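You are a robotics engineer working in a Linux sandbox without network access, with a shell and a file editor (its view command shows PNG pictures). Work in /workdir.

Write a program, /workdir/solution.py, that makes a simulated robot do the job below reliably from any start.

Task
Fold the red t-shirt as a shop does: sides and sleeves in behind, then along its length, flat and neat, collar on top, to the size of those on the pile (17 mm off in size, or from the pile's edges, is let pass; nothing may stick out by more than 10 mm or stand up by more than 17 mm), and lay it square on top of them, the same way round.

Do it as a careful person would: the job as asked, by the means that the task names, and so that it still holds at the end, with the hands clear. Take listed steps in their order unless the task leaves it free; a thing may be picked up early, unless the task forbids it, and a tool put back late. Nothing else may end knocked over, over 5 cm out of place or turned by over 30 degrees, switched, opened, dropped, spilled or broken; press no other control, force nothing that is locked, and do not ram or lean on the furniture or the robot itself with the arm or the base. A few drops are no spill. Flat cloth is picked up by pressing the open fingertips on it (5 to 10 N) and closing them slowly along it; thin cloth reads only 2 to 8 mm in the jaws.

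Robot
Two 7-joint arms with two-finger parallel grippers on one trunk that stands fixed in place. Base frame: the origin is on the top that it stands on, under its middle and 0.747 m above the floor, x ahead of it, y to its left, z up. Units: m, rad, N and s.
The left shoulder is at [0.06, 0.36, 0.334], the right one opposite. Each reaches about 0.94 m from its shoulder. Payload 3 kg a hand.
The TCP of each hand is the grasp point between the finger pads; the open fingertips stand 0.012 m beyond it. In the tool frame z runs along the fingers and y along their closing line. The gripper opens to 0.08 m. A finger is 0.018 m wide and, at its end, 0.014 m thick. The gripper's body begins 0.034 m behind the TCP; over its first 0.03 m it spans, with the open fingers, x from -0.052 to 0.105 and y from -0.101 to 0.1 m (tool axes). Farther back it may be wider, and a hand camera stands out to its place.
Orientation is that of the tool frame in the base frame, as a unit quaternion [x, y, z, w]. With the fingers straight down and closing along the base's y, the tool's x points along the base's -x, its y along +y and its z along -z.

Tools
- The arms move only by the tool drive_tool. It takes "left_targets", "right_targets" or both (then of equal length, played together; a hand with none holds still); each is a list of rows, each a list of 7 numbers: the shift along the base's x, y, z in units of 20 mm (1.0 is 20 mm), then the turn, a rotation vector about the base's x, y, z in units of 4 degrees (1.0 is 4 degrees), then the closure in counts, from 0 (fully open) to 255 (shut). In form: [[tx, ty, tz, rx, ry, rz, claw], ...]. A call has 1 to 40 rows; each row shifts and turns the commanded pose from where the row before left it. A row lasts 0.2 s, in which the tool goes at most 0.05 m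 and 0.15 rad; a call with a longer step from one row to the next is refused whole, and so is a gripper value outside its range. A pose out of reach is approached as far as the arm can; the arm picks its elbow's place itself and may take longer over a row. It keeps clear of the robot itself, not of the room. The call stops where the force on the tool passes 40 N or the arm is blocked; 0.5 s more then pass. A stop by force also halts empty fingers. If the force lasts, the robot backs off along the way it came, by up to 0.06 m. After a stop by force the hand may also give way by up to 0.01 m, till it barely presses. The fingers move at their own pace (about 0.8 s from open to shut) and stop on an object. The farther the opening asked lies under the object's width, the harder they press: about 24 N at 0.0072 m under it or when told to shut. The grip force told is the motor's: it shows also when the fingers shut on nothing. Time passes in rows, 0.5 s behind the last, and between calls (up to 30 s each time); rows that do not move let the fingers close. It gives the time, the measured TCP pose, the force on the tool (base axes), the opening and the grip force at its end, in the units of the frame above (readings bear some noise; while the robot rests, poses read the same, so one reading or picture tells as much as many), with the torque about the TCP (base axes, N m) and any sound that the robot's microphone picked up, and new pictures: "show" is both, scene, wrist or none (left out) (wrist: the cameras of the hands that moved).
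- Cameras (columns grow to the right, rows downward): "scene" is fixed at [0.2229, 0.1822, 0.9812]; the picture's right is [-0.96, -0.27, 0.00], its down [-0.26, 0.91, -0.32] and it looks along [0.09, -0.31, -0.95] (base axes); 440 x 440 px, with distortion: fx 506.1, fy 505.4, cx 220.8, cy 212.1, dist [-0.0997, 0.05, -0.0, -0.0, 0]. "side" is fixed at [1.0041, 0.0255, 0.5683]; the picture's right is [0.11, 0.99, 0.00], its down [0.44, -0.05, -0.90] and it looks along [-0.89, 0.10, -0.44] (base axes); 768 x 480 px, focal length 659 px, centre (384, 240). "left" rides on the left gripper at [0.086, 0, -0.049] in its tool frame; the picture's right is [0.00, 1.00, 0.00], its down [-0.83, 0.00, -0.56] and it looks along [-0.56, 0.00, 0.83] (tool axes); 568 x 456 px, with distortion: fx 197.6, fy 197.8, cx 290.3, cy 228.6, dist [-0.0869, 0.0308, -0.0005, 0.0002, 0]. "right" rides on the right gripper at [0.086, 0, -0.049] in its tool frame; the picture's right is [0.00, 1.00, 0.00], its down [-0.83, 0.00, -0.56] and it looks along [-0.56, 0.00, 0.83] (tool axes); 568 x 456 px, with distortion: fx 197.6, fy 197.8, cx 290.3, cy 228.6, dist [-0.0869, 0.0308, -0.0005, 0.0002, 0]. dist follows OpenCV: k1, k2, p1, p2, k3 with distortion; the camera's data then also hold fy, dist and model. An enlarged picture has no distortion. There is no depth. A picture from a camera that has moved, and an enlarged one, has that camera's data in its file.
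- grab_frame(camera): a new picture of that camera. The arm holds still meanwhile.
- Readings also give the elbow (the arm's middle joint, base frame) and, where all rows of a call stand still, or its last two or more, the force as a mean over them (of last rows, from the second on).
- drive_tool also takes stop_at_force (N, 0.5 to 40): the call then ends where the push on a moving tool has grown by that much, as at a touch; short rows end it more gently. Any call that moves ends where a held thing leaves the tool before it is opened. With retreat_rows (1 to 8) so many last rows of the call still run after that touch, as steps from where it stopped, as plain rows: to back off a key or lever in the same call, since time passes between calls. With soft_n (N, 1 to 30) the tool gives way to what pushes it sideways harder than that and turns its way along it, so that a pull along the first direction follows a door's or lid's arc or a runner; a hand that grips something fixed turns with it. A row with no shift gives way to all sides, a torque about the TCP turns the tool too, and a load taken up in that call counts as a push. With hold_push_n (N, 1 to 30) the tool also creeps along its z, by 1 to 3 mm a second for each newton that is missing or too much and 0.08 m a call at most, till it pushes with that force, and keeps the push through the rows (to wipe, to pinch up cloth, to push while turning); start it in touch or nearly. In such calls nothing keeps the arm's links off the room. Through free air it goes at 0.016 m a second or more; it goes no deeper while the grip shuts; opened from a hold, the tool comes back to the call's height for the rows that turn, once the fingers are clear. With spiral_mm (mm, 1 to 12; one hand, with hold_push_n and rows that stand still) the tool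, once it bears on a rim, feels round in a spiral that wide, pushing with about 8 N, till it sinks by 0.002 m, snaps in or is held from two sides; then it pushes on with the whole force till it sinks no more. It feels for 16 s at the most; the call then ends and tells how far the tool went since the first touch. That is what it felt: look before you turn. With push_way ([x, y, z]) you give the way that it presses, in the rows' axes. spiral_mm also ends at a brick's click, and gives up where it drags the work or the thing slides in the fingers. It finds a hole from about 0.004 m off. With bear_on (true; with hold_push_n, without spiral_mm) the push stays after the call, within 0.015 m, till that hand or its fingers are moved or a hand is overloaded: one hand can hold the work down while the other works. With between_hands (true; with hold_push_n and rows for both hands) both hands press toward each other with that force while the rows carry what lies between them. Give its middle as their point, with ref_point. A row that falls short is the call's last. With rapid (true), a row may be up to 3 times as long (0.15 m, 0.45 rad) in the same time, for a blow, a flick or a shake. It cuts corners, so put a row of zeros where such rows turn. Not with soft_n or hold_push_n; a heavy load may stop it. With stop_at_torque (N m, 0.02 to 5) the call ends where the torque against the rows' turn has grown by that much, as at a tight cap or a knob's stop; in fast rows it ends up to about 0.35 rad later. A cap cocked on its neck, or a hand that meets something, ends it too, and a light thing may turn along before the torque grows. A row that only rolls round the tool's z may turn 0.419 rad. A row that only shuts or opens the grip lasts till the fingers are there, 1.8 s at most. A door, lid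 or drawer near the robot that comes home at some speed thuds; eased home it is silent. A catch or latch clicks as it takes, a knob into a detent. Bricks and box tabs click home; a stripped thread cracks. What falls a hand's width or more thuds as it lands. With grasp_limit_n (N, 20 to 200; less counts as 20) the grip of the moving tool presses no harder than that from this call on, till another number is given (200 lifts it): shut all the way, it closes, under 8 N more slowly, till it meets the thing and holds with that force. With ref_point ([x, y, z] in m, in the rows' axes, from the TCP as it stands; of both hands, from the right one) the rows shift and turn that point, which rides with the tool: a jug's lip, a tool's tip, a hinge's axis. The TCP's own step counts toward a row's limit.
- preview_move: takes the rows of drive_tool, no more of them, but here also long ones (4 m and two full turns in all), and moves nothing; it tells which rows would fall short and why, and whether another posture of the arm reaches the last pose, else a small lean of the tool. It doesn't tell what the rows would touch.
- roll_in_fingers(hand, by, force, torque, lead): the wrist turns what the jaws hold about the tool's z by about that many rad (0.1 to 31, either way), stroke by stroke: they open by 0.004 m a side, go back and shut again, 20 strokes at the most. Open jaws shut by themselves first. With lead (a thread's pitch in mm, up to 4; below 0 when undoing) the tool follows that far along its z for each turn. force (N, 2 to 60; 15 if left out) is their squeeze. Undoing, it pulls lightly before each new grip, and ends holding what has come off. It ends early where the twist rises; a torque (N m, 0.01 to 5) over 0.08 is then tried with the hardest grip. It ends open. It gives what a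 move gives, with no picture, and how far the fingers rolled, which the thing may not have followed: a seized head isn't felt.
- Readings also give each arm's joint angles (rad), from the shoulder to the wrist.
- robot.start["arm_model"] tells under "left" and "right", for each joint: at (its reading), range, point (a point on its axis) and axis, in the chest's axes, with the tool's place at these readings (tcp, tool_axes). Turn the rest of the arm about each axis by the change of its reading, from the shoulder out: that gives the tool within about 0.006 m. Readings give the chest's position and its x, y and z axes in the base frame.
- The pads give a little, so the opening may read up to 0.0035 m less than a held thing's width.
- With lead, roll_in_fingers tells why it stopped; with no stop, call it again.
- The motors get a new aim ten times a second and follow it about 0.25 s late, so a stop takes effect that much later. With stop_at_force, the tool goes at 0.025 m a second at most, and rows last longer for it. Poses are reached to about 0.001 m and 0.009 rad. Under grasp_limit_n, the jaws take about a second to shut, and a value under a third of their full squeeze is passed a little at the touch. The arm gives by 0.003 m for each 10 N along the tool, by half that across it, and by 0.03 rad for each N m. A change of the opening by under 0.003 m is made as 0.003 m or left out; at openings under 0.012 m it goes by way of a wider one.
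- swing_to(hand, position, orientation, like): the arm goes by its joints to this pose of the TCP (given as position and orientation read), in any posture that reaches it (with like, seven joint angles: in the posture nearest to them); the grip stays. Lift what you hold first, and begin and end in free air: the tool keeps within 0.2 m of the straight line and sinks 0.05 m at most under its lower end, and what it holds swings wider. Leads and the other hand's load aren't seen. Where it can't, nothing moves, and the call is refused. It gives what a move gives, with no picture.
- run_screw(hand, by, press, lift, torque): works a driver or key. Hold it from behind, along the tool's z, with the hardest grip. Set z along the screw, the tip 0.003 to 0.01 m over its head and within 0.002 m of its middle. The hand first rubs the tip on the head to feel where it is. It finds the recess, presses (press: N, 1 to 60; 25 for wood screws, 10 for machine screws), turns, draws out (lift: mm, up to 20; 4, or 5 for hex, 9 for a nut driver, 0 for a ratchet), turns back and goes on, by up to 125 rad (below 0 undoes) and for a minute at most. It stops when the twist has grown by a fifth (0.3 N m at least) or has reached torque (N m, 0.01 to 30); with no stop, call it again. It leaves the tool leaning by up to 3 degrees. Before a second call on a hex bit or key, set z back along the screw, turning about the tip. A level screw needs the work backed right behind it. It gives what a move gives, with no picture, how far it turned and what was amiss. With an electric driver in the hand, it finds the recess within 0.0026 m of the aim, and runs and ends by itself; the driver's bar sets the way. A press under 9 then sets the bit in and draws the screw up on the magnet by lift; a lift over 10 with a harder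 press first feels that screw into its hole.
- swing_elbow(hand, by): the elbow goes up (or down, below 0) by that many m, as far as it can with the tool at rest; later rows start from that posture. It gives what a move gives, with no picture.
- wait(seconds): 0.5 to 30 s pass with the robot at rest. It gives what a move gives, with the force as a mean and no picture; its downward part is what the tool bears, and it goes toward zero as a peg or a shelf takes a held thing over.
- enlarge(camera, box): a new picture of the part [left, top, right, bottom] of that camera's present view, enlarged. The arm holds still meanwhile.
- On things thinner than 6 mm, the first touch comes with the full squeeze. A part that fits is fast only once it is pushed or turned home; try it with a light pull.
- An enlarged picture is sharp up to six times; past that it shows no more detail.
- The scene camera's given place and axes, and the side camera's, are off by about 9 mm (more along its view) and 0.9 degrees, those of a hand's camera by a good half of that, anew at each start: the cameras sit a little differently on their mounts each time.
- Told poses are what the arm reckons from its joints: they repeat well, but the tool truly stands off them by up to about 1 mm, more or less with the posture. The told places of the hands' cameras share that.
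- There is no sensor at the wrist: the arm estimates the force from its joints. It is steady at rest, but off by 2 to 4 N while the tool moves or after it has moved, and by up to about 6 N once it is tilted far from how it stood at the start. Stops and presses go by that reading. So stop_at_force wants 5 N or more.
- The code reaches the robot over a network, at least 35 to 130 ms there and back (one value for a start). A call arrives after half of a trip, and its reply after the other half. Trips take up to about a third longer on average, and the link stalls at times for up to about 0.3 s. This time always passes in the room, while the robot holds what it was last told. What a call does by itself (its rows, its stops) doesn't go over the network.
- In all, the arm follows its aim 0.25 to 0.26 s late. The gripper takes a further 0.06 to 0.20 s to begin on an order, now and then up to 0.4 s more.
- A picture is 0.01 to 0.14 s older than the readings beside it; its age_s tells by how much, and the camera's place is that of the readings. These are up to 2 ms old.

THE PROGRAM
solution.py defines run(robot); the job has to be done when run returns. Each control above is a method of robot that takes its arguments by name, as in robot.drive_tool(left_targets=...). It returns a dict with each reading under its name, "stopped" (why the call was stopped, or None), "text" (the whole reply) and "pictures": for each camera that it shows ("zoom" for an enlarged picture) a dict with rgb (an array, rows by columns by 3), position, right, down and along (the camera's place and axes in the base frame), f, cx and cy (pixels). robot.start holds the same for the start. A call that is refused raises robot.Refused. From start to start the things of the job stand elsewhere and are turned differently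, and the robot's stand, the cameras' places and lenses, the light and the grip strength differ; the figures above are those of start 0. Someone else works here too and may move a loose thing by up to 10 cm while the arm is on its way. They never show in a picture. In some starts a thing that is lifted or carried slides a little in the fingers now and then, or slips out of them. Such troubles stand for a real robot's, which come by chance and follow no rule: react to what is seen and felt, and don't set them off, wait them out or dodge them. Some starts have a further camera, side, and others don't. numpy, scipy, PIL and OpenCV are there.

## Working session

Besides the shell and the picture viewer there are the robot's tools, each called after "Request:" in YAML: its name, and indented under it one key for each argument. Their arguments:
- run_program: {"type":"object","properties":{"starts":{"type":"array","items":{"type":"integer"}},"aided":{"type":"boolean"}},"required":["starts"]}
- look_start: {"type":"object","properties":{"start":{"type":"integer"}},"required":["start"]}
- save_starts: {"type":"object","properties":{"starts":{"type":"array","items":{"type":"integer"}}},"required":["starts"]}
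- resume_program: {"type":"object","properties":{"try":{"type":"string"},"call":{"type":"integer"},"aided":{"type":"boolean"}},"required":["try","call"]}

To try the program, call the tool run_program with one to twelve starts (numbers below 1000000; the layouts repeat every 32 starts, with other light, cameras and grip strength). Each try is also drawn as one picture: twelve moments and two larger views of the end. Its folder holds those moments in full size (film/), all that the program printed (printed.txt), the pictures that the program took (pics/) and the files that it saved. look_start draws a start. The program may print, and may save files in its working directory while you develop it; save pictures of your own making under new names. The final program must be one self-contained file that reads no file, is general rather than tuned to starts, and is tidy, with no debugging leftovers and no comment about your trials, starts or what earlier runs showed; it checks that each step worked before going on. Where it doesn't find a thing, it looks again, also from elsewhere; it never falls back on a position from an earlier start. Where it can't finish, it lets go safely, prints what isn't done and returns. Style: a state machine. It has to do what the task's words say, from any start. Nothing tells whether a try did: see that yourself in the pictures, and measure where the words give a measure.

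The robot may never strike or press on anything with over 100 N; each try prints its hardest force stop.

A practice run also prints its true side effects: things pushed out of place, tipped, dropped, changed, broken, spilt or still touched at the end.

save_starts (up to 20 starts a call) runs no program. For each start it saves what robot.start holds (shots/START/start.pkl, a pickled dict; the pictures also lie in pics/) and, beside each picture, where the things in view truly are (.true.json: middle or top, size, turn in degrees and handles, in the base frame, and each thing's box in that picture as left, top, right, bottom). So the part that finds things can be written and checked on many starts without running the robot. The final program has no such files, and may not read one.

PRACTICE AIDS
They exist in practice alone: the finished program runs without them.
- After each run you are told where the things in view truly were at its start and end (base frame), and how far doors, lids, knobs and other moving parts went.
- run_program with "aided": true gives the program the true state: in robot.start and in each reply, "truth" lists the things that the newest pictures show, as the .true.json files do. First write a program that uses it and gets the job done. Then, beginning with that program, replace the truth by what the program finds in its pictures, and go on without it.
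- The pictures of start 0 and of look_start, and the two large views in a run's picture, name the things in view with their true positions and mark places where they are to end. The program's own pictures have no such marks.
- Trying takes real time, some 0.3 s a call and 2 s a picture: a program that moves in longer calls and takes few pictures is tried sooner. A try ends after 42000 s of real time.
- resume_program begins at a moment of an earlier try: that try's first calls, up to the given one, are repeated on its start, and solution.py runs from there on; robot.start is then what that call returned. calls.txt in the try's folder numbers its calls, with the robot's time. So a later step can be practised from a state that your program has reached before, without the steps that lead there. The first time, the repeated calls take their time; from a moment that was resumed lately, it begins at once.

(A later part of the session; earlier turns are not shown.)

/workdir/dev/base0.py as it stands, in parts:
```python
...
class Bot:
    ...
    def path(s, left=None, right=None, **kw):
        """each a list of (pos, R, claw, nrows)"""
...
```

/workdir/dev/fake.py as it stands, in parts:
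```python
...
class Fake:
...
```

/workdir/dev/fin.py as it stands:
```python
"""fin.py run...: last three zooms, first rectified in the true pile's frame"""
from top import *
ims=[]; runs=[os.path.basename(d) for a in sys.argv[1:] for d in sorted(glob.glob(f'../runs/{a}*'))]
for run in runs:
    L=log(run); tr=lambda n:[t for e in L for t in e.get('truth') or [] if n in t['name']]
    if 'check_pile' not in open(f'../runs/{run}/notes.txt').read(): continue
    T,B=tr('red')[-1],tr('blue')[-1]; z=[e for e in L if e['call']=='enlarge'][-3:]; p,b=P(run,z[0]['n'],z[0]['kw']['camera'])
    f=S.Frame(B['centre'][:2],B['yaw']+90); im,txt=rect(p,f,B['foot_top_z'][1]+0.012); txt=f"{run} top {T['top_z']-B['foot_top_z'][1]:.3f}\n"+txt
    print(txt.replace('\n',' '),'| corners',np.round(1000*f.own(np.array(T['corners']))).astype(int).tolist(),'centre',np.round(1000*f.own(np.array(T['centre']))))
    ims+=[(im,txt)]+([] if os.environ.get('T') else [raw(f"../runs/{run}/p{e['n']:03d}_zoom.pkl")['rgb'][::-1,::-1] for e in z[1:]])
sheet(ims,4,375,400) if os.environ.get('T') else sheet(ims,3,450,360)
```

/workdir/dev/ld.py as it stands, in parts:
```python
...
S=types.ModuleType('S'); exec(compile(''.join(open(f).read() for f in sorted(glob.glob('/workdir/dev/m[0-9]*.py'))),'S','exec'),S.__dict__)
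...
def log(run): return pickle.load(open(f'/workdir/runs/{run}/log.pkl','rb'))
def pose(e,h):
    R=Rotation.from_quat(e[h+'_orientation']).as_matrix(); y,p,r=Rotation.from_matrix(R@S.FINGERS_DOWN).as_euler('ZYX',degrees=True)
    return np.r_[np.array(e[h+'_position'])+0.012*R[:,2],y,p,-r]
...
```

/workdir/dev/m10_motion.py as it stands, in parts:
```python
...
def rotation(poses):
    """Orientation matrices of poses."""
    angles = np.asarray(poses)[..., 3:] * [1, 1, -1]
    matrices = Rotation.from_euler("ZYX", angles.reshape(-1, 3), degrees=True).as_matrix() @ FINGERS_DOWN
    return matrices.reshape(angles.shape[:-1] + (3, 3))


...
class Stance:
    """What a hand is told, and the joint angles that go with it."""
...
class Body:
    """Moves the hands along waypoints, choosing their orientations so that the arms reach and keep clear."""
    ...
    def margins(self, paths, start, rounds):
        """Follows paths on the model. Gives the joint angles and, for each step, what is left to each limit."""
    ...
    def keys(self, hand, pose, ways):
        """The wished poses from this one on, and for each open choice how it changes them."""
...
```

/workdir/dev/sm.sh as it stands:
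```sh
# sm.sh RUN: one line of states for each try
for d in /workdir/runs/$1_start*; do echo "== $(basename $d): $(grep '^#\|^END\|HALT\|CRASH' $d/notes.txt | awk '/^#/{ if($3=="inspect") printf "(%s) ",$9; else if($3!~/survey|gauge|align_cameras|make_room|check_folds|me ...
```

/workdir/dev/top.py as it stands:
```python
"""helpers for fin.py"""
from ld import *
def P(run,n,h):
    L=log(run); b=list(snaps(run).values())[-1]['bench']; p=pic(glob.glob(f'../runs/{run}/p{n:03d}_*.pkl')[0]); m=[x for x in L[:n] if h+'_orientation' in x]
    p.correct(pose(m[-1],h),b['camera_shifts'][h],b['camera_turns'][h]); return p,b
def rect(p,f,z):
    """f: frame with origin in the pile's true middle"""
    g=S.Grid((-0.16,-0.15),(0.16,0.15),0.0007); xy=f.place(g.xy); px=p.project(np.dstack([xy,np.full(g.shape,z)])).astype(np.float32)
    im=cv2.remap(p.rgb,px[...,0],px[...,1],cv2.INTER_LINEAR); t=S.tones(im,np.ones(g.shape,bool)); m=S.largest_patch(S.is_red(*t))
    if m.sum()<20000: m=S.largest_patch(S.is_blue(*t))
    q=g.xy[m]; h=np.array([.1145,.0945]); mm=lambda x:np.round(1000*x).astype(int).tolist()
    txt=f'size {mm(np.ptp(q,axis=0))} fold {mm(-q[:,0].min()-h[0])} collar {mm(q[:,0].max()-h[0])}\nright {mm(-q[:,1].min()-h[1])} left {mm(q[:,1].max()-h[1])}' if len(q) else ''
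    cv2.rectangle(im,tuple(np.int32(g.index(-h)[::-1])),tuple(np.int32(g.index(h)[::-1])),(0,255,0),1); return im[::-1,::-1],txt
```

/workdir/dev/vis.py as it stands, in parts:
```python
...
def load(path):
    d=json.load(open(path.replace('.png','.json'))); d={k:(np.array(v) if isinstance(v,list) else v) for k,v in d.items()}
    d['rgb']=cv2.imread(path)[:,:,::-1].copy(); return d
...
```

Request:
run_program:
  starts: [160,162,164,169,171,175]
  aided: true

```text
start 160: the program ran to its end; ended at 342 s after 228 calls; force stops 0; side effects: none; picture: runs/073_start160/film.png
truly, at the start (base frame, m): red t-shirt middle [0.292, 0.045, 0.014], its own corners (two of the hem, then the upper outer ends) [[0.328, 0.087, -0.004], [0.291, 0.038, -0.006], [0.236, 0.087, -0.006], [0.38, -0.041, -0.006]], the middle of its top edge [0.265, -0.006, -0.005], 22% lying open; folded blue t-shirt middle [0.279, 0.497, 0.045], turned 71.0 degrees; folded yellow t-shirt middle [0.271, 0.503, 0.023], turned 72.0 degrees; folded green t-shirt middle [0.275, 0.494, 0.003], turned 70.0 degrees
truly, at the end (base frame, m): red t-shirt middle [0.282, 0.487, 0.073], its own corners (two of the hem, then the upper outer ends) [[0.201, 0.476, 0.065], [0.224, 0.539, 0.06], [0.273, 0.477, 0.098], [0.306, 0.452, 0.064]], the middle of its top edge [0.185, 0.49, 0.066], 25% lying open; folded blue t-shirt middle [0.279, 0.497, 0.045], turned 71.0 degrees; folded yellow t-shirt middle [0.271, 0.503, 0.023], turned 72.0 degrees; folded green t-shirt middle [0.275, 0.494, 0.003], turned 70.0 degrees
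edges beyond those of the pile, in mm: [[-4, 10], [12, 16]]
check_pile: the t-shirt does not lie square on the pile

start 162: the program ran to its end; ended at 272 s after 193 calls; force stops 0; side effects: red tee is still touched; picture: runs/073_start162/film.png
truly, at the start (base frame, m): red t-shirt middle [0.213, -0.05, 0.017], its own corners (two of the hem, then the upper outer ends) [[0.266, -0.033, -0.002], [0.208, -0.056, -0.003], [0.188, 0.015, -0.004], [0.244, -0.17, -0.004]], the middle of its top edge [0.164, -0.08, -0.003], 22% lying open; folded blue t-shirt middle [0.4, 0.418, 0.047], turned 72.0 degrees; folded yellow t-shirt middle [0.391, 0.425, 0.026], turned 73.0 degrees; folded green t-shirt middle [0.396, 0.419, 0.005], turned 70.0 degrees
truly, at the end (base frame, m): red t-shirt middle [0.305, 0.024, -0.002], its own corners (two of the hem, then the upper outer ends) [[0.046, 0.008, -0.003], [0.186, 0.267, -0.003], [0.511, 0.177, -0.013], [0.28, -0.209, 0.002]], the middle of its top edge [0.459, -0.068, -0.023], 92% lying open
fold_side: a pinch took no cloth
fold_side: a pinch took no cloth
fold_side: a pinch took no cloth
fold_side: a pinch took no cloth
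fold_side: a pinch took no cloth

start 164: the program ran to its end; ended at 231 s after 168 calls; force stops 0; side effects: none; picture: runs/073_start164/film.png
truly, at the start (base frame, m): red t-shirt middle [0.212, -0.065, 0.018], its own corners (two of the hem, then the upper outer ends) [[0.169, -0.1, -0.001], [0.215, -0.058, -0.002], [0.259, -0.117, -0.002], [0.142, 0.036, -0.002]], the middle of its top edge [0.248, -0.02, -0.002], 22% lying open; folded blue t-shirt middle [0.342, -0.422, 0.048], turned -82.0 degrees; folded yellow t-shirt middle [0.353, -0.425, 0.027], turned -81.0 degrees; folded green t-shirt middle [0.347, -0.423, 0.007], turned -84.0 degrees
truly, at the end (base frame, m): red t-shirt middle [0.374, 0.015, 0.005], its own corners (two of the hem, then the upper outer ends) [[0.22, -0.132, 0.015], [0.172, 0.008, 0.006], [0.495, 0.021, 0.023], [0.42, 0.07, 0.014]], the middle of its top edge [0.51, 0.149, 0.0], 51% lying open
check_folds: a side fold is not straight

start 169: the program ran to its end; ended at 608 s after 405 calls; force stops 1, the hardest at 48 N; side effects: tee pile was pushed out of place; picture: runs/073_start169/film.png
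truly, at the start (base frame, m): red t-shirt middle [0.252, 0.116, 0.019], its own corners (two of the hem, then the upper outer ends) [[0.302, 0.139, 0.0], [0.248, 0.11, -0.001], [0.219, 0.178, -0.002], [0.296, 0.001, -0.001]], the middle of its top edge [0.206, 0.081, -0.001], 22% lying open; folded blue t-shirt middle [0.193, 0.572, 0.049], turned 83.0 degrees; folded yellow t-shirt middle [0.183, 0.578, 0.028], turned 84.0 degrees; folded green t-shirt middle [0.189, 0.574, 0.007], turned 82.0 degrees
truly, at the end (base frame, m): red t-shirt middle [0.385, 0.316, 0.073], its own corners (two of the hem, then the upper outer ends) [[0.315, 0.282, 0.062], [0.326, 0.334, 0.062], [0.328, 0.294, 0.08], [0.406, 0.233, 0.068]], the middle of its top edge [0.287, 0.322, 0.061], 27% lying open; folded blue t-shirt middle [0.384, 0.325, 0.049], turned 83.0 degrees; folded yellow t-shirt middle [0.372, 0.33, 0.028], turned 84.0 degrees; folded green t-shirt middle [0.378, 0.326, 0.007], turned 82.0 degrees
spread: not enough room for the right arm near [ 0.04 -0.19  0.36]
spread: not enough room for the right arm near [ 0.08 -0.2   0.36]
smooth: the right arm can't swing there
smooth: a move was stopped: stopped in row 5 (left hand): the force on the tool passed its limit at 48 N (the readings are from after the stop); the commanded pose is now the measured one
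edges beyond those of the pile, in mm: [[3, 2], [3, 15]]
check_pile: the t-shirt does not lie square on the pile

start 171: the program ran to its end; ended at 445 s after 250 calls; force stops 1, the hardest at 47 N; side effects: none; picture: runs/073_start171/film.png
truly, at the start (base frame, m): red t-shirt middle [0.235, 0.182, 0.018], its own corners (two of the hem, then the upper outer ends) [[0.289, 0.194, 0.0], [0.23, 0.177, -0.002], [0.215, 0.249, -0.002], [0.254, 0.06, -0.002]], the middle of its top edge [0.183, 0.157, -0.002], 22% lying open; folded blue t-shirt middle [0.192, 0.569, 0.049], turned 102.0 degrees; folded yellow t-shirt middle [0.182, 0.572, 0.027], turned 104.0 degrees; folded green t-shirt middle [0.189, 0.566, 0.007], turned 101.0 degrees
truly, at the end (base frame, m): red t-shirt middle [0.307, -0.036, 0.01], its own corners (two of the hem, then the upper outer ends) [[0.38, 0.014, -0.002], [0.408, 0.182, -0.002], [0.147, 0.116, 0.005], [0.284, -0.251, 0.016]], the middle of its top edge [0.263, -0.084, 0.0], 48% lying open
smooth: a move was stopped: stopped in row 12 (right hand): the force on the tool passed its limit at 47 N (the readings are from after the stop); the commanded pose is now the measured one

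start 175: the program ran to its end; ended at 444 s after 250 calls; force stops 1, the hardest at 51 N; side effects: none; picture: runs/073_start175/film.png
truly, at the start (base frame, m): red t-shirt middle [0.171, 0.152, 0.015], its own corners (two of the hem, then the upper outer ends) [[0.225, 0.164, -0.004], [0.166, 0.147, -0.006], [0.152, 0.22, -0.006], [0.19, 0.031, -0.006]], the middle of its top edge [0.119, 0.128, -0.005], 22% lying open; folded blue t-shirt middle [0.189, 0.534, 0.045], turned 63.0 degrees; folded yellow t-shirt middle [0.183, 0.545, 0.024], turned 64.0 degrees; folded green t-shirt middle [0.186, 0.536, 0.003], turned 61.0 degrees
truly, at the end (base frame, m): red t-shirt middle [0.33, 0.092, 0.005], its own corners (two of the hem, then the upper outer ends) [[0.212, -0.12, 0.003], [0.322, 0.039, 0.0], [0.363, 0.355, -0.006], [0.314, -0.073, -0.006]], the middle of its top edge [0.377, 0.128, -0.006], 43% lying open; folded blue t-shirt middle [0.189, 0.534, 0.045], turned 63.0 degrees; folded yellow t-shirt middle [0.183, 0.545, 0.024], turned 64.0 degrees; folded green t-shirt middle [0.186, 0.536, 0.003], turned 61.0 degrees
```

```bash
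cd /workdir/dev; sh sm.sh 073
```

```text
== 073_start160: (0.22) draw:34 (0.43) spread:51 (0.68) smooth:68 slide:68 (0.69) smooth:82 (0.88) side:97 side:112 length:129 slide:129 length:146 check_packet:169 slide:172 check_packet:186 carry:188 pat:205 check_pile:217 recover:218 HALT END t 341.8 w 2625 
      1 TEXT right hand out of reach, approached as far as the arm can: row 38 (row 38: the arm would meet the other arm; short by 0.026 m and 0.105 rad)
      1 TEXT the left upper arm leant on something, up to 6 N
      1 PRINT edges beyond those of the pile, in mm: [[-4, 10], [12, 16]]
      1 PRINT check_pile: the t-shirt does not lie square on the pile
== 073_start162: (0.22) draw:34 (0.39) spread:51 (0.53) spread:69 (0.7) smooth:87 slide:87 (0.71) smooth:101 (0.89) side:116 recover:128 side:132 recover:144 side:148 recover:160 side:165 recover:177 side:181 recover:193 HALT END t 271.6 w 1938 
      5 PRINT fold_side: a pinch took no cloth
== 073_start164: (0.22) draw:34 gather:34 (0.21) draw:52 (0.39) spread:69 (0.62) spread:87 (0.71) smooth:104 slide:104 (0.71) smooth:117 (0.9) side:132 side:148 recover:163 HALT END t 231.3 w 1817 
      1 PRINT check_folds: a side fold is not straight
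== 073_start169: (0.22) draw:34 (0.42) spread:51 recover:66 (0.42) spread:70 recover:85 (0.42) spread:89 (0.51) spread:107 (0.72) smooth:125 slide:125 (0.72) smooth:139 recover:146 (0.72) smooth:149 recover:161 (0.72) spread:165 (0.47) spread:183 (0.69) smooth:201 slide:201 (0.69) smooth:215 (0.84) side:230 side:245 slide:245 side:261 length:276 slide:276 length:292 check_packet:317 fetch_pile:320 check_packet:347 carry:350 pat:366 check_pile:393 recover:394 HALT END t 608.1 w 4144 
      1 PRINT spread: not enough room for the right arm near [ 0.04 -0.19  0.36]
      1 PRINT spread: not enough room for the right arm near [ 0.08 -0.2   0.36]
      1 PRINT smooth: the right arm can't swing there
      1 PRINT smooth: a move was stopped: stopped in row 5 (left hand): the force on the tool passed its limit at 48 N (the readings are from after the stop);
      1 PRINT edges beyond those of the pile, in mm: [[3, 2], [3, 15]]
      1 PRINT check_pile: the t-shirt does not lie square on the pile
== 073_start171: (0.22) draw:34 (0.36) spread:51 (0.53) spread:68 (0.58) smooth:86 slide:86 (0.61) smooth:99 recover:112 (0.7) spread:117 (0.48) spread:136 (0.47) turn_round:153 (0.32) spread:170 (0.77) smooth:188 slide:188 (0.74) smooth:201 (0.75) turn_round:217 (0.44) spread:233 (0.48) HALT END t 445.4 w 3473 
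      1 PRINT smooth: a move was stopped: stopped in row 12 (right hand): the force on the tool passed its limit at 47 N (the readings are from after the stop
== 073_start175: (0.22) draw:34 (0.44) spread:51 (0.56) smooth:69 slide:69 (0.56) smooth:82 (0.62) smooth:98 (0.72) smooth:113 (0.72) spread:127 (0.4) draw:145 (0.34) spread:162 (0.53) spread:179 (0.74) spread:198 (0.52) spread:217 (0.62) spread:234 draw:234 (0.43) HALT END t 443.9 w 3338 
```

```bash
cd /workdir/dev; python3 ov.py 5 073_start160:4,5,6,7,8 073_start169:13,14,16,17,18 073_start164:6,7,8,9 073_start162:5,9; cp ../v/a.png ../v/b.png; python3 fin.py 073_start160 073_start169
```

```text
073_start160 top 0.050 size [228, 211] fold -9 collar 8 right 8 left 15 | corners [[119, -42], [81, 105], [-102, 79], [-71, -100]] centre [-6.  8.]
073_start169 top 0.040 size [227, 202] fold -4 collar 1 right -1 left 14 | corners [[-85, -92], [103, -71], [99, 107], [-109, 78]] centre [-2.  9.]
```

View /workdir/v/b.png

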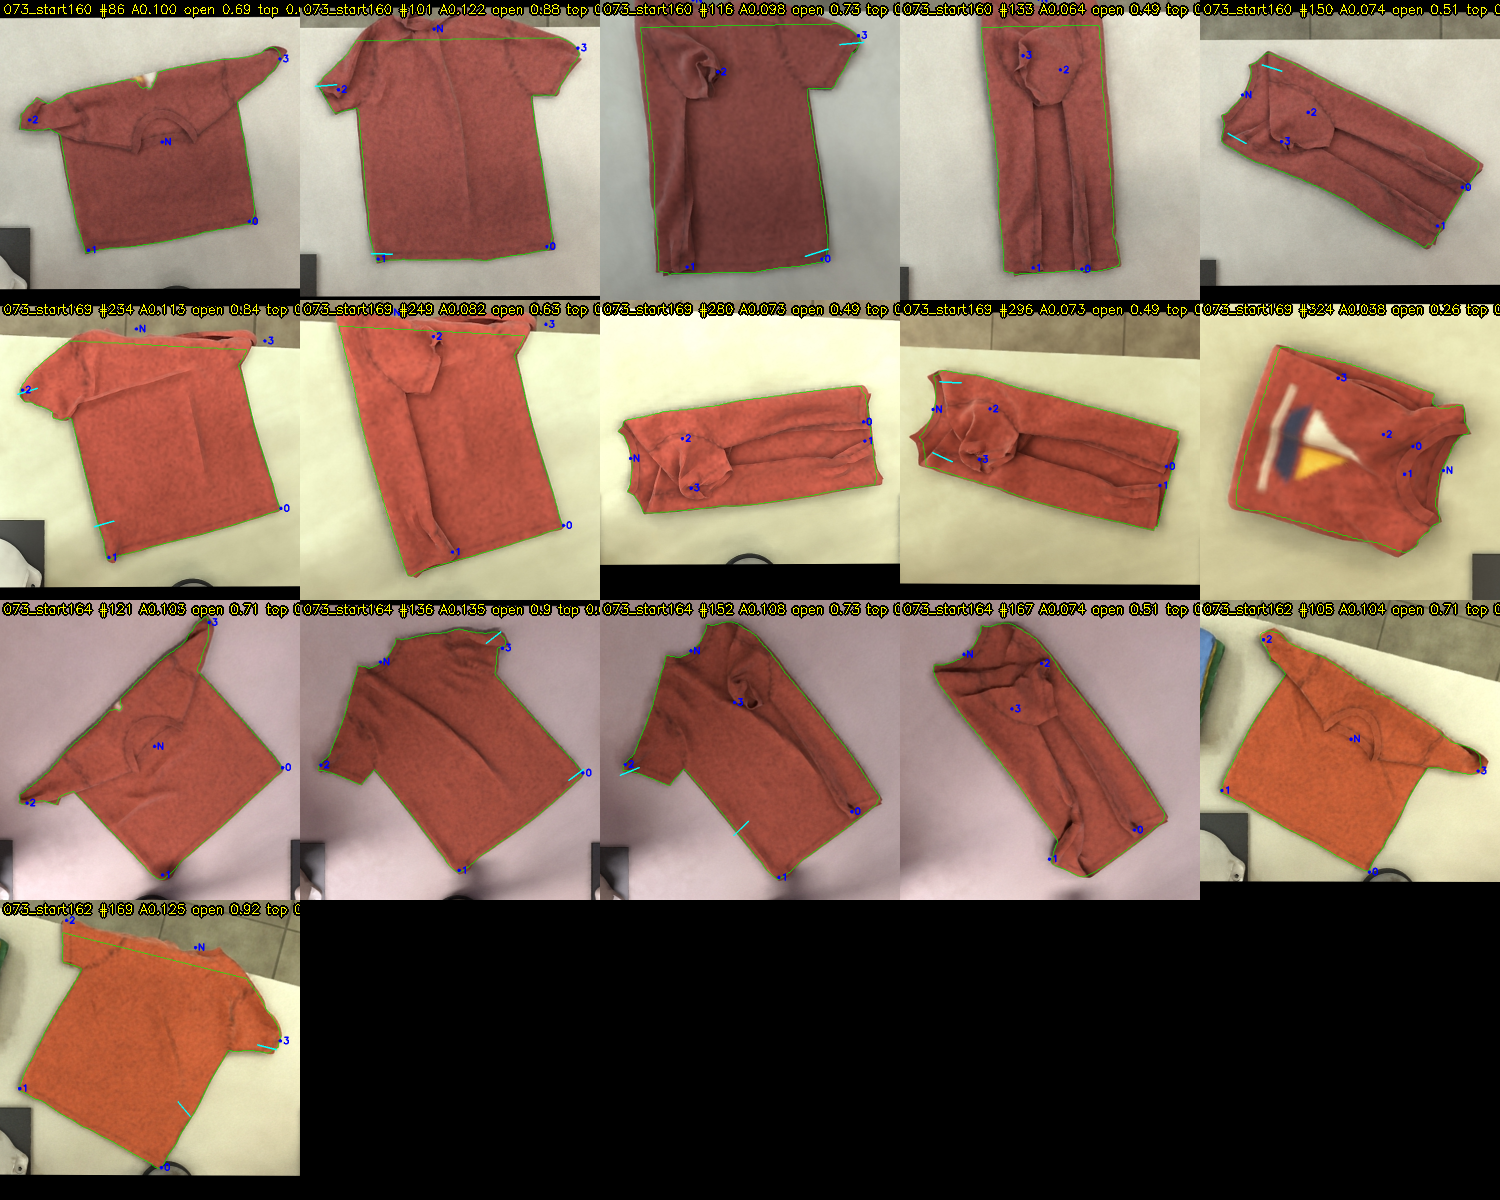

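View /workdir/v/a.png

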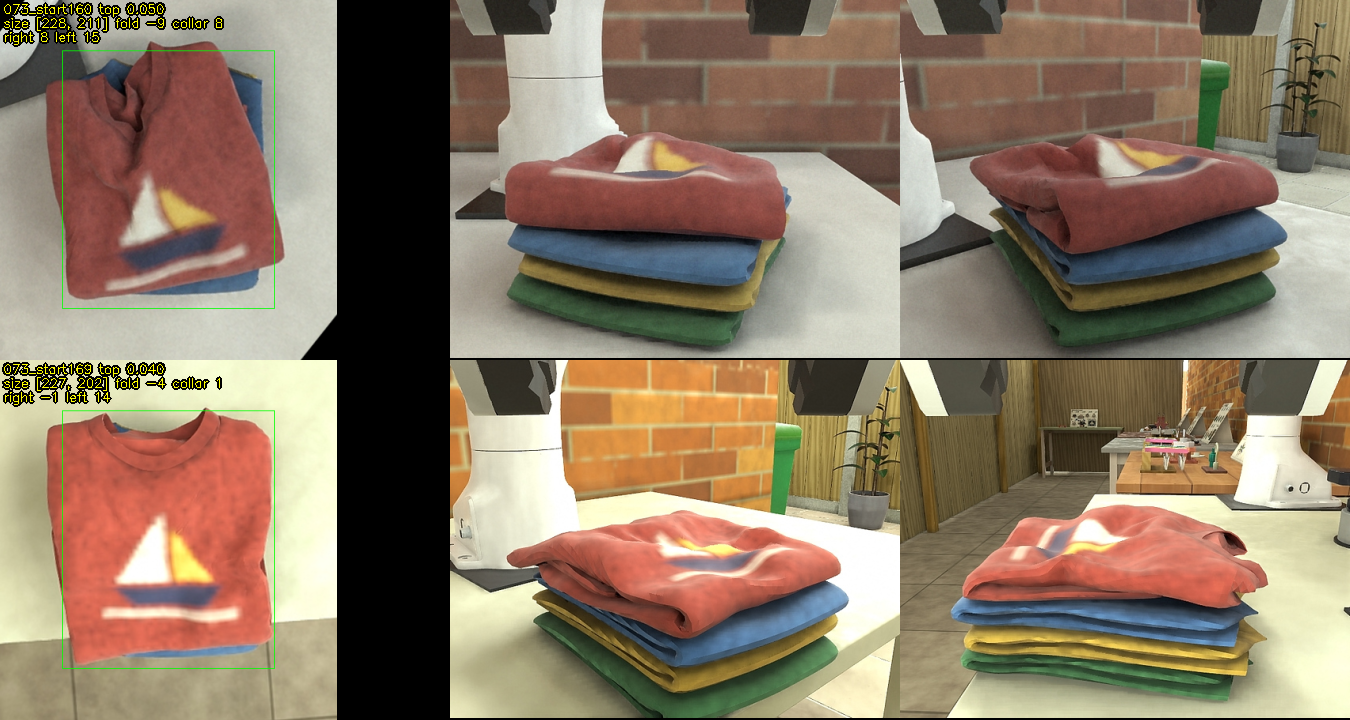

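```bash
cd /workdir/dev; cut -c1-190 ../runs/073_start160/notes.txt | grep -v "inspect\|check_folds\|^pile\|^{" | sed 's/ open .*//' | head -64; python3 - <<'E'
from ld import *
L=log('073_start160'); print(L[50].keys())
E
```

```text
#0 (m0) survey t 0.0 w 0
#3 (m1) gauge t 2.6 w 4
   touch l [0.3997, 0.2129, -0.007] F[0.2, 1.3, 0.3]
   touch r [0.4128, -0.1501, -0.0068] F[2.5, 0.6, -1.6]
#22 (m22) align_cameras t 27.3 w 25
#33 (m31) make_room t 33.5 w 34
#38 (m34) draw_out t 35.8 w 38
   plan 1 cost 1.1 r [0.383, -0.027][136, 0]->[0.363, -0.295, 0.013][139, -6, -16]
   press r z0.0027 y0.0023 F[3.9, 0.4, 2.3]
   shut 0.004
#55 (m51) spread t 69.9 w 310
   plan 0 cost 3.3 l [0.28, 0.131][-12, 19]->[0.468, 0.22, 0.013][2, 5, -5] r [0.36, -0.294][7, 17]->[0.468, -0.22, 0.013][-30, 8, 3]
   press l z0.0034 y0.0014 F[-0.6, 0.6, 4.0] r z0.0027 y0.0007 F[2.0, -1.6, 3.2]
   shut 0.004 0.004
#72 (m68) smooth t 101.2 w 582
#72 (m68) slide t 101.2 w 586
   plan 0 cost 0.5 l [0.462, 0.157][-36, 0]->[0.355, 0.186, -0.007][-21, 0, 0] r [0.27, 0.013][56, 2]->[0.206, -0.003, -0.007][71, 2, 0]
#86 (m82) smooth t 119.0 w 676
   plan 0 cost 36.3 r [0.176, -0.051][37, 0]->[0.176, -0.051, -0.007][37, 0, 0] l [0.29, 0.04][0, -5]->[0.585, 0.093, -0.002][0, -5, 0]
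#101 (m97) fold_side t 136.8 w 776
   plan 0 cost 1.9 l [0.445, 0.246][5, 5]->[0.462, 0.036, 0.007][4, 1, -17] r [0.159, 0.153][0, -2]->[0.165, 0.081, 0.007][-11, 8, -13]
   press l z0.0033 y0.0023 F[-2.3, 1.0, 6.7] r z0.0026 y0.0016 F[4.1, -1.3, 2.4]
   shut 0.003 0.003
#116 (m112) fold_side t 160.5 w 951
   plan 0 cost 6.4 l [0.179, -0.116][18, -6]->[0.169, -0.008, 0.007][38, 15, 5] r [0.495, -0.168][5, 0]->[0.471, 0.092, 0.007][5, 2, 18]
   press l z0.0022 y0.0021 F[-1.9, 2.0, 5.1] r z0.0024 y0.0013 F[1.2, -1.0, 3.7]
   shut 0.005 0.004
#133 (m129) fold_length t 187.6 w 1155
#133 (m129) slide t 187.6 w 1156
   plan 0 cost 0.8 l [0.484, 0.116][-61, 4]->[0.355, 0.168, -0.007][-1, 4, 0] r [0.268, -0.004][21, 3]->[0.351, -0.079, -0.007][81, 3, 0]
#150 (m146) fold_length t 206.0 w 1297
   plan 0 cost 14.8 l [0.37, 0.225][-29, 1]->[0.196, -0.117, 0.015][-34, -12, -19] r [0.498, 0.162][-17, 34]->[0.323, -0.184, 0.015][-6, 32, -16]
   press l z0.0049 y-0.0001 F[-0.2, 1.0, 2.9] r z0.0041 y0.0016 F[1.8, -0.5, 5.3]
   shut 0.003 0.002
#160 (m160) measure_pile t 227.6 w 1619
#171 (m169) check_packet t 237.3 w 1648
#176 (m172) slide t 241.1 w 1661
   plan 0 cost 7.5 l [0.269, -0.005][-69, -5]->[0.423, 0.05, -0.007][-139, -5, 0] r [0.317, -0.149][106, 2]->[0.304, -0.044, -0.007][36, 2, 0]
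#186 (m186) check_packet t 262.1 w 1881
#192 (m188) carry t 267.9 w 1888
   plan 0 cost 23.7 l [0.443, 0.038][-115, -20]->[0.353, 0.524, 0.069][-121, -21, 7] r [0.429, -0.061][79, -6]->[0.322, 0.429, 0.069][68, -19, -1]
   press l z0.0079 y0.0019 F[-1.9, -0.5, 4.8] r z0.0096 y0.0011 F[3.1, -0.8, 4.5]
   shut 0.01 0.012
TEXT 203 right hand out of reach, approached as far as the arm can: row 38 (row 38: the arm would meet the other arm; short by 0.026 m and 0.105 rad)
TEXT 205 the left upper arm leant on something, up to 6 N
#205 (m205) pat t 307.9 w 2583
   plan 0 cost 2.6 l [0.286, 0.494][-15, 30]->[0.286, 0.494, 0.055][-15, 30, 0]
   plan 0 cost 0.3 l [0.342, 0.433][-18, 20]->[0.342, 0.433, 0.055][-18, 20, 0]
   plan 0 cost 0.9 l [0.367, 0.509][-18, 8]->[0.367, 0.509, 0.055][-18, 8, 0]
#217 (m217) check_pile t 330.1 w 2612
PRINT edges beyond those of the pile, in mm: [[-4, 10], [12, 16]]
PRINT check_pile: the t-shirt does not lie square on the pile
#220 (m218) recover t 332.1 w 2615
#221 (m221) make_room t 333.5 w 2616
HALT
END t 341.8 w 2625
dict_keys(['stopped', 'text', 't', 'left_position', 'left_orientation', 'left_ft_force', 'left_ft_torque', 'left_opening', 'left_gripper_force', 'left_joint angles', 'left_elbow', 'right_position', 'right_orientation', 'right_ft_force', 'right_ft_torque', 'right_opening', 'right_gripper_force', 'right_joint angles', 'right_elbow', "left joints allow a turn about the tool's z of", "right joints allow a turn about the tool's z of", 'chest position', 'chest axes', 'truth', 'call', 'n', 'kw', 'wall'])
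```

```bash
cd /workdir/dev; python3 - <<'E'
from ld import *
L=log('073_start160')
for a,b in((43,51),(58,68),(105,112),(154,160),(196,205)):
    print(' | '.join(f"{e['n']} {e['call'][:2]} r{max(len(e['kw'].get(h+'_targets') or []) for h in S.HANDS)} dt{e['t']-[x for x in L[:e['n']-1] if 't' in x][-1]['t']:.1f} w{e['wall']:.0f}" for e in L[a:b] if 't' in e))
import pickle
st=pickle.load(open('../runs/073_start160/start.pkl','rb')) if __import__('os').path.exists('../runs/073_start160/start.pkl') else None
print(st is None)
for n in(202,203,204,205):
    e=L[n-1]; print(n,e['left_joint angles'],e['right_joint angles'],pose(e,'left').round(2),pose(e,'right').round(2))
E
cat dbg.py; ls ../runs/073_start160 | head -8
```

```text
44 dr r1 dt0.8 w64 | 45 dr r1 dt0.8 w72 | 46 dr r1 dt0.7 w79 | 47 dr r1 dt0.8 w86 | 48 dr r6 dt7.1 w202 | 49 dr r33 dt7.4 w294 | 50 dr r4 dt1.8 w305 | 51 dr r18 dt4.2 w308
60 dr r6 dt2.0 w322 | 61 dr r1 dt0.7 w329 | 62 dr r1 dt0.8 w336 | 63 dr r1 dt0.8 w345 | 64 dr r1 dt0.7 w354 | 65 dr r7 dt7.9 w450 | 66 dr r25 dt5.6 w521 | 67 dr r4 dt6.2 w576 | 68 dr r6 dt1.8 w580
106 dr r7 dt2.1 w790 | 107 dr r1 dt0.8 w796 | 108 dr r1 dt0.8 w804 | 109 dr r5 dt7.2 w880 | 110 dr r11 dt2.8 w918 | 111 dr r5 dt2.1 w946 | 112 dr r9 dt2.5 w948
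155 dr r1 dt0.8 w1330 | 156 dr r1 dt0.7 w1342 | 157 dr r1 dt0.8 w1356 | 158 dr r5 dt7.7 w1499 | 159 dr r19 dt4.4 w1582 | 160 dr r5 dt1.9 w1619
197 dr r6 dt2.5 w1914 | 198 dr r1 dt0.8 w1928 | 199 dr r1 dt0.8 w1944 | 200 dr r1 dt0.8 w1957 | 201 dr r1 dt0.7 w1970 | 202 dr r14 dt11.4 w2156 | 203 dr r40 dt9.2 w2414 | 204 dr r3 dt3.3 w2510 | 205 dr r2 dt2.5 w2583
True
202 [0.065, 0.579, 0.55, 2.381, 0.257, 0.223, -1.723] [0.627, 0.452, 0.077, 2.478, 0.272, 0.133, -0.956] [ 4.4000e-01  3.0000e-02  1.0000e-02 -1.1502e+02 -1.9870e+01  1.0000e-01] [ 4.300e-01 -6.000e-02  1.000e-02  7.927e+01 -6.270e+00 -2.000e-02]
203 [-0.649, -0.257, -0.093, 2.745, -0.063, 1.112, -2.806] [-1.504, -1.133, 2.382, 0.96, 1.436, 1.227, -0.508] [   0.26    0.55    0.17 -118.95  -24.61   10.2 ] [  0.22   0.47   0.19  67.84 -16.03 -36.47]
204 [0.517, -0.084, -1.159, 2.724, -0.038, 0.85, -2.712] [-1.482, -1.229, 2.449, 1.056, 0.892, 0.761, -0.309] [ 3.2000e-01  5.3000e-01  1.1000e-01 -1.2004e+02 -2.2130e+01  6.5700e+00] [  0.32   0.43   0.08  68.61 -19.67  -1.66]
205 [0.41, -0.265, -1.082, 2.71, -0.22, 0.969, -2.564] [-1.463, -1.182, 2.423, 1.096, 0.883, 0.794, -0.307] [   0.32    0.54    0.14 -120.03  -21.75    6.49] [  0.32   0.43   0.1   68.29 -18.98  -1.33]
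"""dbg.py try n: dry run that prints the plans that are refused"""
import sys,pickle,os; sys.path[:0]=['/workdir','/workdir/dev']
import solution as S, fake, numpy as np, traceback
np.set_printoptions(precision=2,suppress=True,linewidth=170)
os.chdir('/tmp/w'); t,n=sys.argv[1],int(sys.argv[2])
F=fake.Fake(S,int(t.split('start')[1])%32)
L=pickle.load(open(f'/workdir/runs/{t}/log.pkl','rb')); e=[x for x in L if x['n']==n][0]
tr=[x['truth'] for x in L if x['n']<=e['n'] and x.get('truth')][-1]
F.l=dict(e); F.l['truth']=tr; F.start=dict(F.start,**F.l)
S.X.zoom=lambda *a,**k:None
old=S.Body.rows
def rows(s,w,start=None,strict=False):
    try: return old(s,w,start,strict)
    except S.NoWay as e:
        print(e); st=start or s.now; w=s.evened(w)
        keys={h:s.keys(h,st[h].pose,v)[0] for h,v in w.items()}; B=s.blend([6]*len(next(iter(w.values()))))
        j,l=s.margins({h:(B@k)[None] for h,k in keys.items()},st,3)
        for h in w:
            print(h,st[h].q)
            for i in range(len(w[h]))[:int(os.environ.get('N',4))]: print('  ',keys[h][i+1],j[h][0,6*i+5],l[h,'room'][0,6*i:6*i+6].min(0),l['other','room'][0,6*i:6*i+6].min())
        raise
S.Body.rows=rows
mv0=S.Body.move
def mv(s,w,**k):
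    r=mv0(s,w,**k)
    if os.environ.get('V'): print('moved',*[f'{h[0]} {s.now[h].pose} {s.now[h].q}' for h in w])
    return r
S.Body.move=mv
S.run(F)
calls.txt
film
film.png
log.pkl
notes.txt
p002_left.pkl
p003_right.pkl
p005_left.pkl
```

View /workdir/runs/073_start160/film.png

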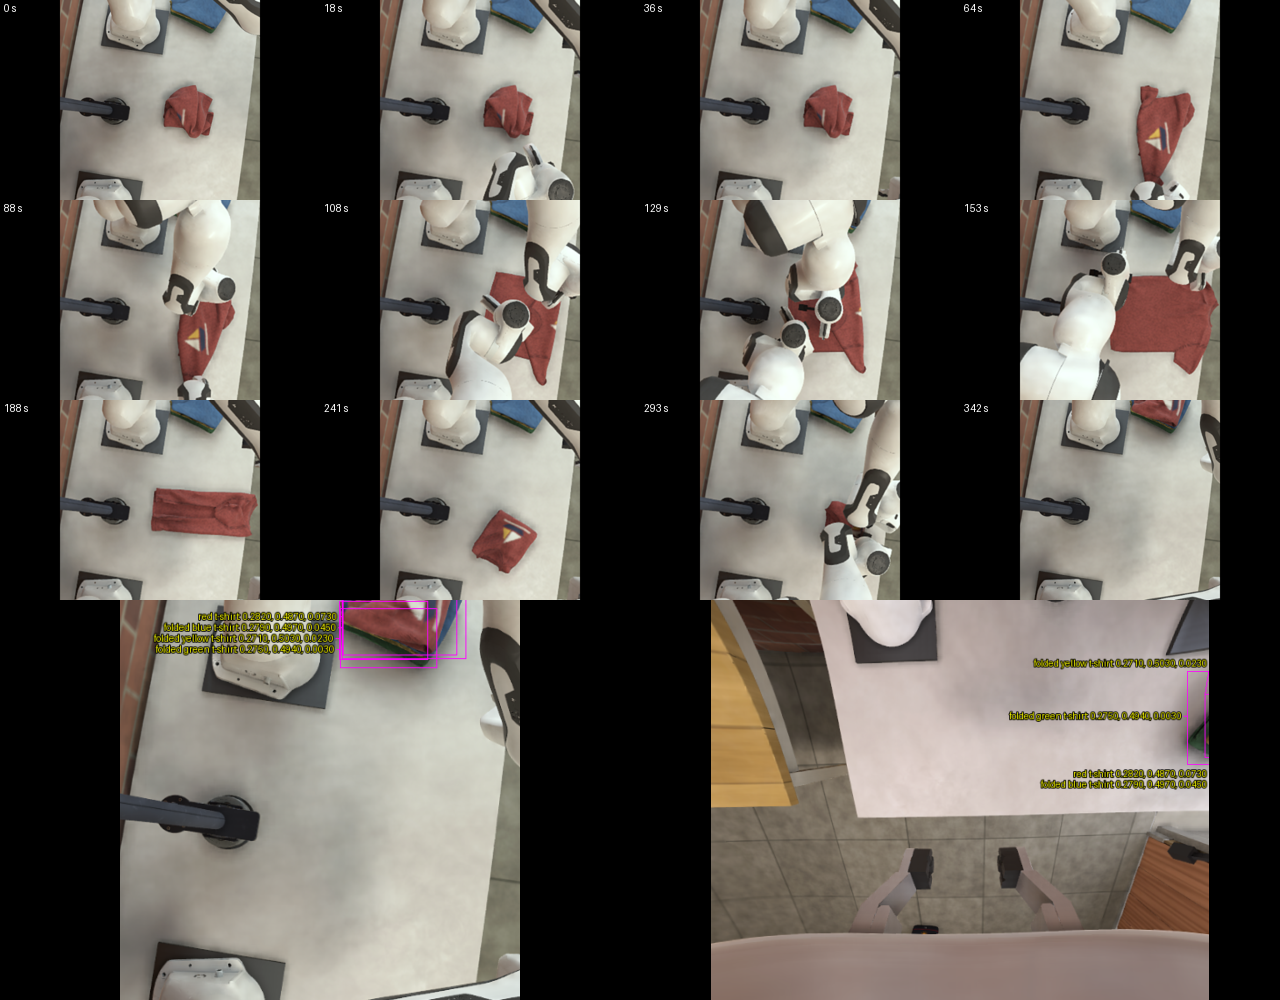

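```bash
cd /workdir/dev; cat fake.py | head -30; cat > t5.py <<'E'
"""t5.py run n | glob: model prediction of joints against the readings"""
from ld import *
import fake,glob,os
from scipy.spatial.transform import Rotation as R
np.set_printoptions(precision=2,suppress=True,linewidth=170)
B=S.Body(fake.Fake(S,0))
def path(p,e,h):
    P=pose(p,h); M=S.rotation(P); x=P[:3]-S.FINGER_END*M[:,2]; out=[]
    for r in e['kw'][h+'_targets']:
        x=x+0.02*np.array(r[:3]); M=R.from_rotvec(np.radians(4*np.array(r[3:6]))).as_matrix()@M; a=R.from_matrix(M@S.FINGERS_DOWN).as_euler('ZYX',degrees=True)
        out.append(np.r_[x+S.FINGER_END*M[:,2],a[0],a[1],-a[2]])
    return np.array(out)
def pred(L,n):
    e=L[n-1]; p=[x for x in L[:n-1] if 'left_orientation' in x][-1]; hs=[h for h in S.HANDS if e['kw'].get(h+'_targets')]
    st={h:S.Stance(pose(p,h),0,np.array(p[h+'_joint angles'])) for h in S.HANDS}; ps={h:path(p,e,h)[None] for h in hs}
    return e,ps,*B.margins(ps,st,7)
if len(sys.argv)>2:
    e,ps,J,left=pred(log(sys.argv[1]),int(sys.argv[2]))
    for i in range(1,len(left['other','room'][0]),2): print(i,*[f'{ps[h][0,i,:3]} {J[h][0,i]}' for h in J],round(left['other','room'][0,i,0],3))
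    print(*[e[h+'_joint angles'] for h in J])
else:
    for d in sorted(glob.glob('/workdir/runs/'+sys.argv[1])):
        L=log(os.path.basename(d)); k=0
        for e in L[10:]:
            if e['call']=='drive_tool' and not e['stopped']:
                e,ps,J,left=pred(L,e['n']); k+=1
                for h in J:
                    err=np.abs(J[h][0,-1]-e[h+'_joint angles']).max(); s=left[h,'reach'][0].min(0)
                    if err>0.25: print(d[-12:],e['n'],h[0],f'err{err:.2f} slack{s.min():.2f}@{s.argmin()} gap{left["other","room"].min():.3f} own{left[h,"room"][...,-1].min():.3f} step{np.abs(np.diff(J[h][0],axis=0,prepend=J[h][0,:1])).max():.2f}',ps[h][0,-1,:3],'short'*('out of reach' in e['text']))
        print(k)
E
python3 t5.py 073_start160 203; python3 t5.py '073*'
```

```text
"""kinematic stand-in for dry runs"""
import pickle, numpy as np, json
from scipy.spatial.transform import Rotation
class Fake:
    fake=True
    class Refused(Exception): pass
    def __init__(s,S,start=0):
        s.S=S; s.start=pickle.load(open(f'/workdir/shots/{start}/start.pkl','rb'))
        s.start['truth']=json.load(open(f'/workdir/shots/{start}/pics/000_scene.true.json'))['things']
        s.l={k:v for k,v in s.start.items() if k not in('pictures','arm_model')}
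        s.arms={h:S.Arm(s.start['arm_model'][h],np.array(s.start['chest position'])) for h in S.HANDS}; s.floor=float(__import__("os").environ.get("Z",-0.006)); s.sunk=dict(left=0,right=0)
    def drive_tool(s,**kw):
        l=dict(s.l); n=0; l['stopped']=None
        for h in s.S.HANDS:
            rows=kw.get(h+'_targets')
            if not rows: continue
            p=np.array(l[h+'_position'])-[0,0,s.sunk[h]]; R=Rotation.from_quat(l[h+'_orientation']).as_matrix(); q=np.array(l[h+'_joint angles']); path=[]
            for r in rows:
                p=p+np.array(r[:3])*0.02; R=Rotation.from_rotvec(np.radians(r[3:6])*4).as_matrix()@R
                if 'stop_at_force' in kw and (p+0.012*R[:,2])[2]<s.floor: p[2]=s.floor-0.012*R[2,2]; l['stopped']='the push grew by as much as was asked'; p[2]+=0.002
                e=Rotation.from_matrix(R@s.S.FINGERS_DOWN).as_euler('ZYX',degrees=True); path.append(np.r_[p+0.012*R[:,2],e*[1,1,-1]])
            q=s.arms[h].follow(q,np.array([path]),4)[0][0,-1]
            s.sunk[h]=max(0,s.floor+0.002-(p+0.012*R[:,2])[2]); l[h+'_position']=list(p+[0,0,s.sunk[h]]); l[h+'_orientation']=list(Rotation.from_matrix(R).as_quat()); l[h+'_joint angles']=list(q); l[h+'_opening']=max(0.003,0.08*(1-rows[-1][6]/255)); n=len(rows)
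        l['t']=round(l['t']+0.5+0.2*n,1); l['text']=''; s.l=l; return l
    def enlarge(s,**kw): return s.l
    def grab_frame(s,**kw): return s.l
    def wait(s,**kw): return s.l
    def swing_to(s,hand,position,orientation,like):
        l=dict(s.l); R=Rotation.from_quat(orientation).as_matrix(); e=Rotation.from_matrix(R@s.S.FINGERS_DOWN).as_euler('ZYX',degrees=True)
        q=s.arms[hand].follow(np.array(like),np.r_[np.array(position)+0.012*R[:,2],e*[1,1,-1]][None,None],30)[0][0,-1]
1 [0.44 0.04 0.07] [-0.12  0.46  0.71  2.41  0.35  0.39 -1.78] [ 0.42 -0.06  0.07] [ 0.4   0.29  0.3   2.57  0.41  0.15 -1.1 ] 0.032
3 [0.43 0.04 0.12] [-0.24  0.3   0.84  2.43  0.45  0.56 -1.81] [ 0.41 -0.06  0.12] [ 0.27  0.12  0.45  2.62  0.57  0.24 -1.2 ] 0.041
5 [0.42 0.04 0.17] [-0.31  0.1   0.92  2.44  0.56  0.74 -1.82] [ 0.4  -0.06  0.17] [ 0.27 -0.07  0.47  2.66  0.61  0.38 -1.19] 0.041
7 [0.41 0.04 0.22] [-0.33 -0.1   0.93  2.41  0.65  0.95 -1.83] [ 0.39 -0.06  0.22] [ 0.28 -0.25  0.46  2.67  0.63  0.52 -1.16] 0.041
9 [0.39 0.04 0.28] [-0.32 -0.26  0.89  2.37  0.69  1.15 -1.81] [ 0.38 -0.05  0.27] [ 0.28 -0.41  0.45  2.66  0.62  0.67 -1.11] 0.042
11 [0.38 0.1  0.28] [-0.33 -0.33  0.79  2.42  0.65  1.3  -1.91] [0.36 0.   0.28] [ 0.3  -0.33  0.53  2.57  0.61  0.67 -0.98] 0.04
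13 [0.36 0.15 0.28] [-0.35 -0.38  0.71  2.46  0.58  1.44 -2.  ] [0.34 0.05 0.28] [ 0.31 -0.23  0.61  2.47  0.58  0.67 -0.85] 0.038
15 [0.34 0.21 0.28] [-0.39 -0.41  0.64  2.49  0.49  1.55 -2.09] [0.33 0.11 0.28] [ 0.32 -0.12  0.69  2.36  0.51  0.67 -0.7 ] 0.036
17 [0.33 0.26 0.28] [-0.43 -0.43  0.58  2.52  0.37  1.63 -2.18] [0.31 0.16 0.28] [ 0.33  0.02  0.75  2.24  0.4   0.66 -0.53] 0.034
19 [0.31 0.31 0.29] [-0.47 -0.43  0.52  2.54  0.23  1.7  -2.27] [0.29 0.22 0.28] [ 0.39  0.17  0.77  2.1   0.26  0.66 -0.36] 0.016
21 [0.29 0.36 0.28] [-0.51 -0.54  0.42  2.63  0.18  1.67 -2.4 ] [0.26 0.27 0.28] [ 0.45  0.33  0.79  1.95  0.27  0.7  -0.33] 0.018
23 [0.26 0.41 0.28] [-0.56 -0.61  0.31  2.71  0.1   1.64 -2.53] [0.24 0.31 0.28] [ 0.51  0.5   0.8   1.8   0.28  0.73 -0.31] 0.023
25 [0.24 0.46 0.28] [-0.63 -0.66  0.2   2.75  0.01  1.6  -2.66] [0.21 0.36 0.28] [ 0.59  0.67  0.82  1.62  0.29  0.77 -0.3 ] 0.009
27 [0.22 0.51 0.28] [-0.72 -0.65  0.09  2.76 -0.09  1.55 -2.78] [0.19 0.41 0.28] [ 0.68  0.84  0.83  1.41  0.31  0.82 -0.3 ] 0.01
29 [0.19 0.56 0.28] [-0.8  -0.61 -0.03  2.73 -0.17  1.5  -2.9 ] [0.16 0.46 0.28] [ 0.8   1.04  0.85  1.13  0.32  0.9  -0.29] 0.004
31 [0.19 0.58 0.27] [-0.83 -0.57 -0.1   2.73 -0.18  1.43 -2.96] [0.16 0.48 0.26] [ 0.9   1.15  0.84  0.93  0.3   0.96 -0.27] 0.012
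33 [0.19 0.58 0.25] [-0.84 -0.56 -0.15  2.77 -0.12  1.34 -2.98] [0.16 0.48 0.24] [ 0.91  1.16  0.8   0.93  0.28  0.96 -0.24] 0.023
35 [0.23 0.56 0.21] [-0.77 -0.42 -0.08  2.77 -0.08  1.22 -2.9 ] [0.2  0.47 0.21] [ 0.92  1.1   0.68  1.02  0.19  0.87 -0.2 ] 0.023
37 [0.26 0.55 0.17] [-0.72 -0.25 -0.02  2.74 -0.05  1.11 -2.82] [0.23 0.46 0.17] [ 0.96  1.06  0.55  1.08  0.08  0.79 -0.14] 0.008
39 [0.3  0.54 0.13] [-0.67 -0.09  0.03  2.71 -0.    0.98 -2.76] [0.27 0.45 0.13] [ 1.02  1.05  0.4   1.12 -0.03  0.71 -0.04] 0.002
[-0.649, -0.257, -0.093, 2.745, -0.063, 1.112, -2.806] [-1.504, -1.133, 2.382, 0.96, 1.436, 1.227, -0.508]
073_start160 197 l err0.40 slack0.36@7 gap0.014 own0.304 step0.08 [0.44 0.03 0.01] 
073_start160 203 r err2.52 slack0.18@3 gap0.002 own0.248 step0.20 [0.27 0.45 0.13] short
073_start160 204 l err1.11 slack0.29@3 gap-0.056 own0.195 step0.08 [0.32 0.54 0.11] 
073_start160 204 r err0.32 slack0.28@3 gap-0.056 own0.602 step0.06 [0.32 0.43 0.07] 
111
88
85
220
123
132
```

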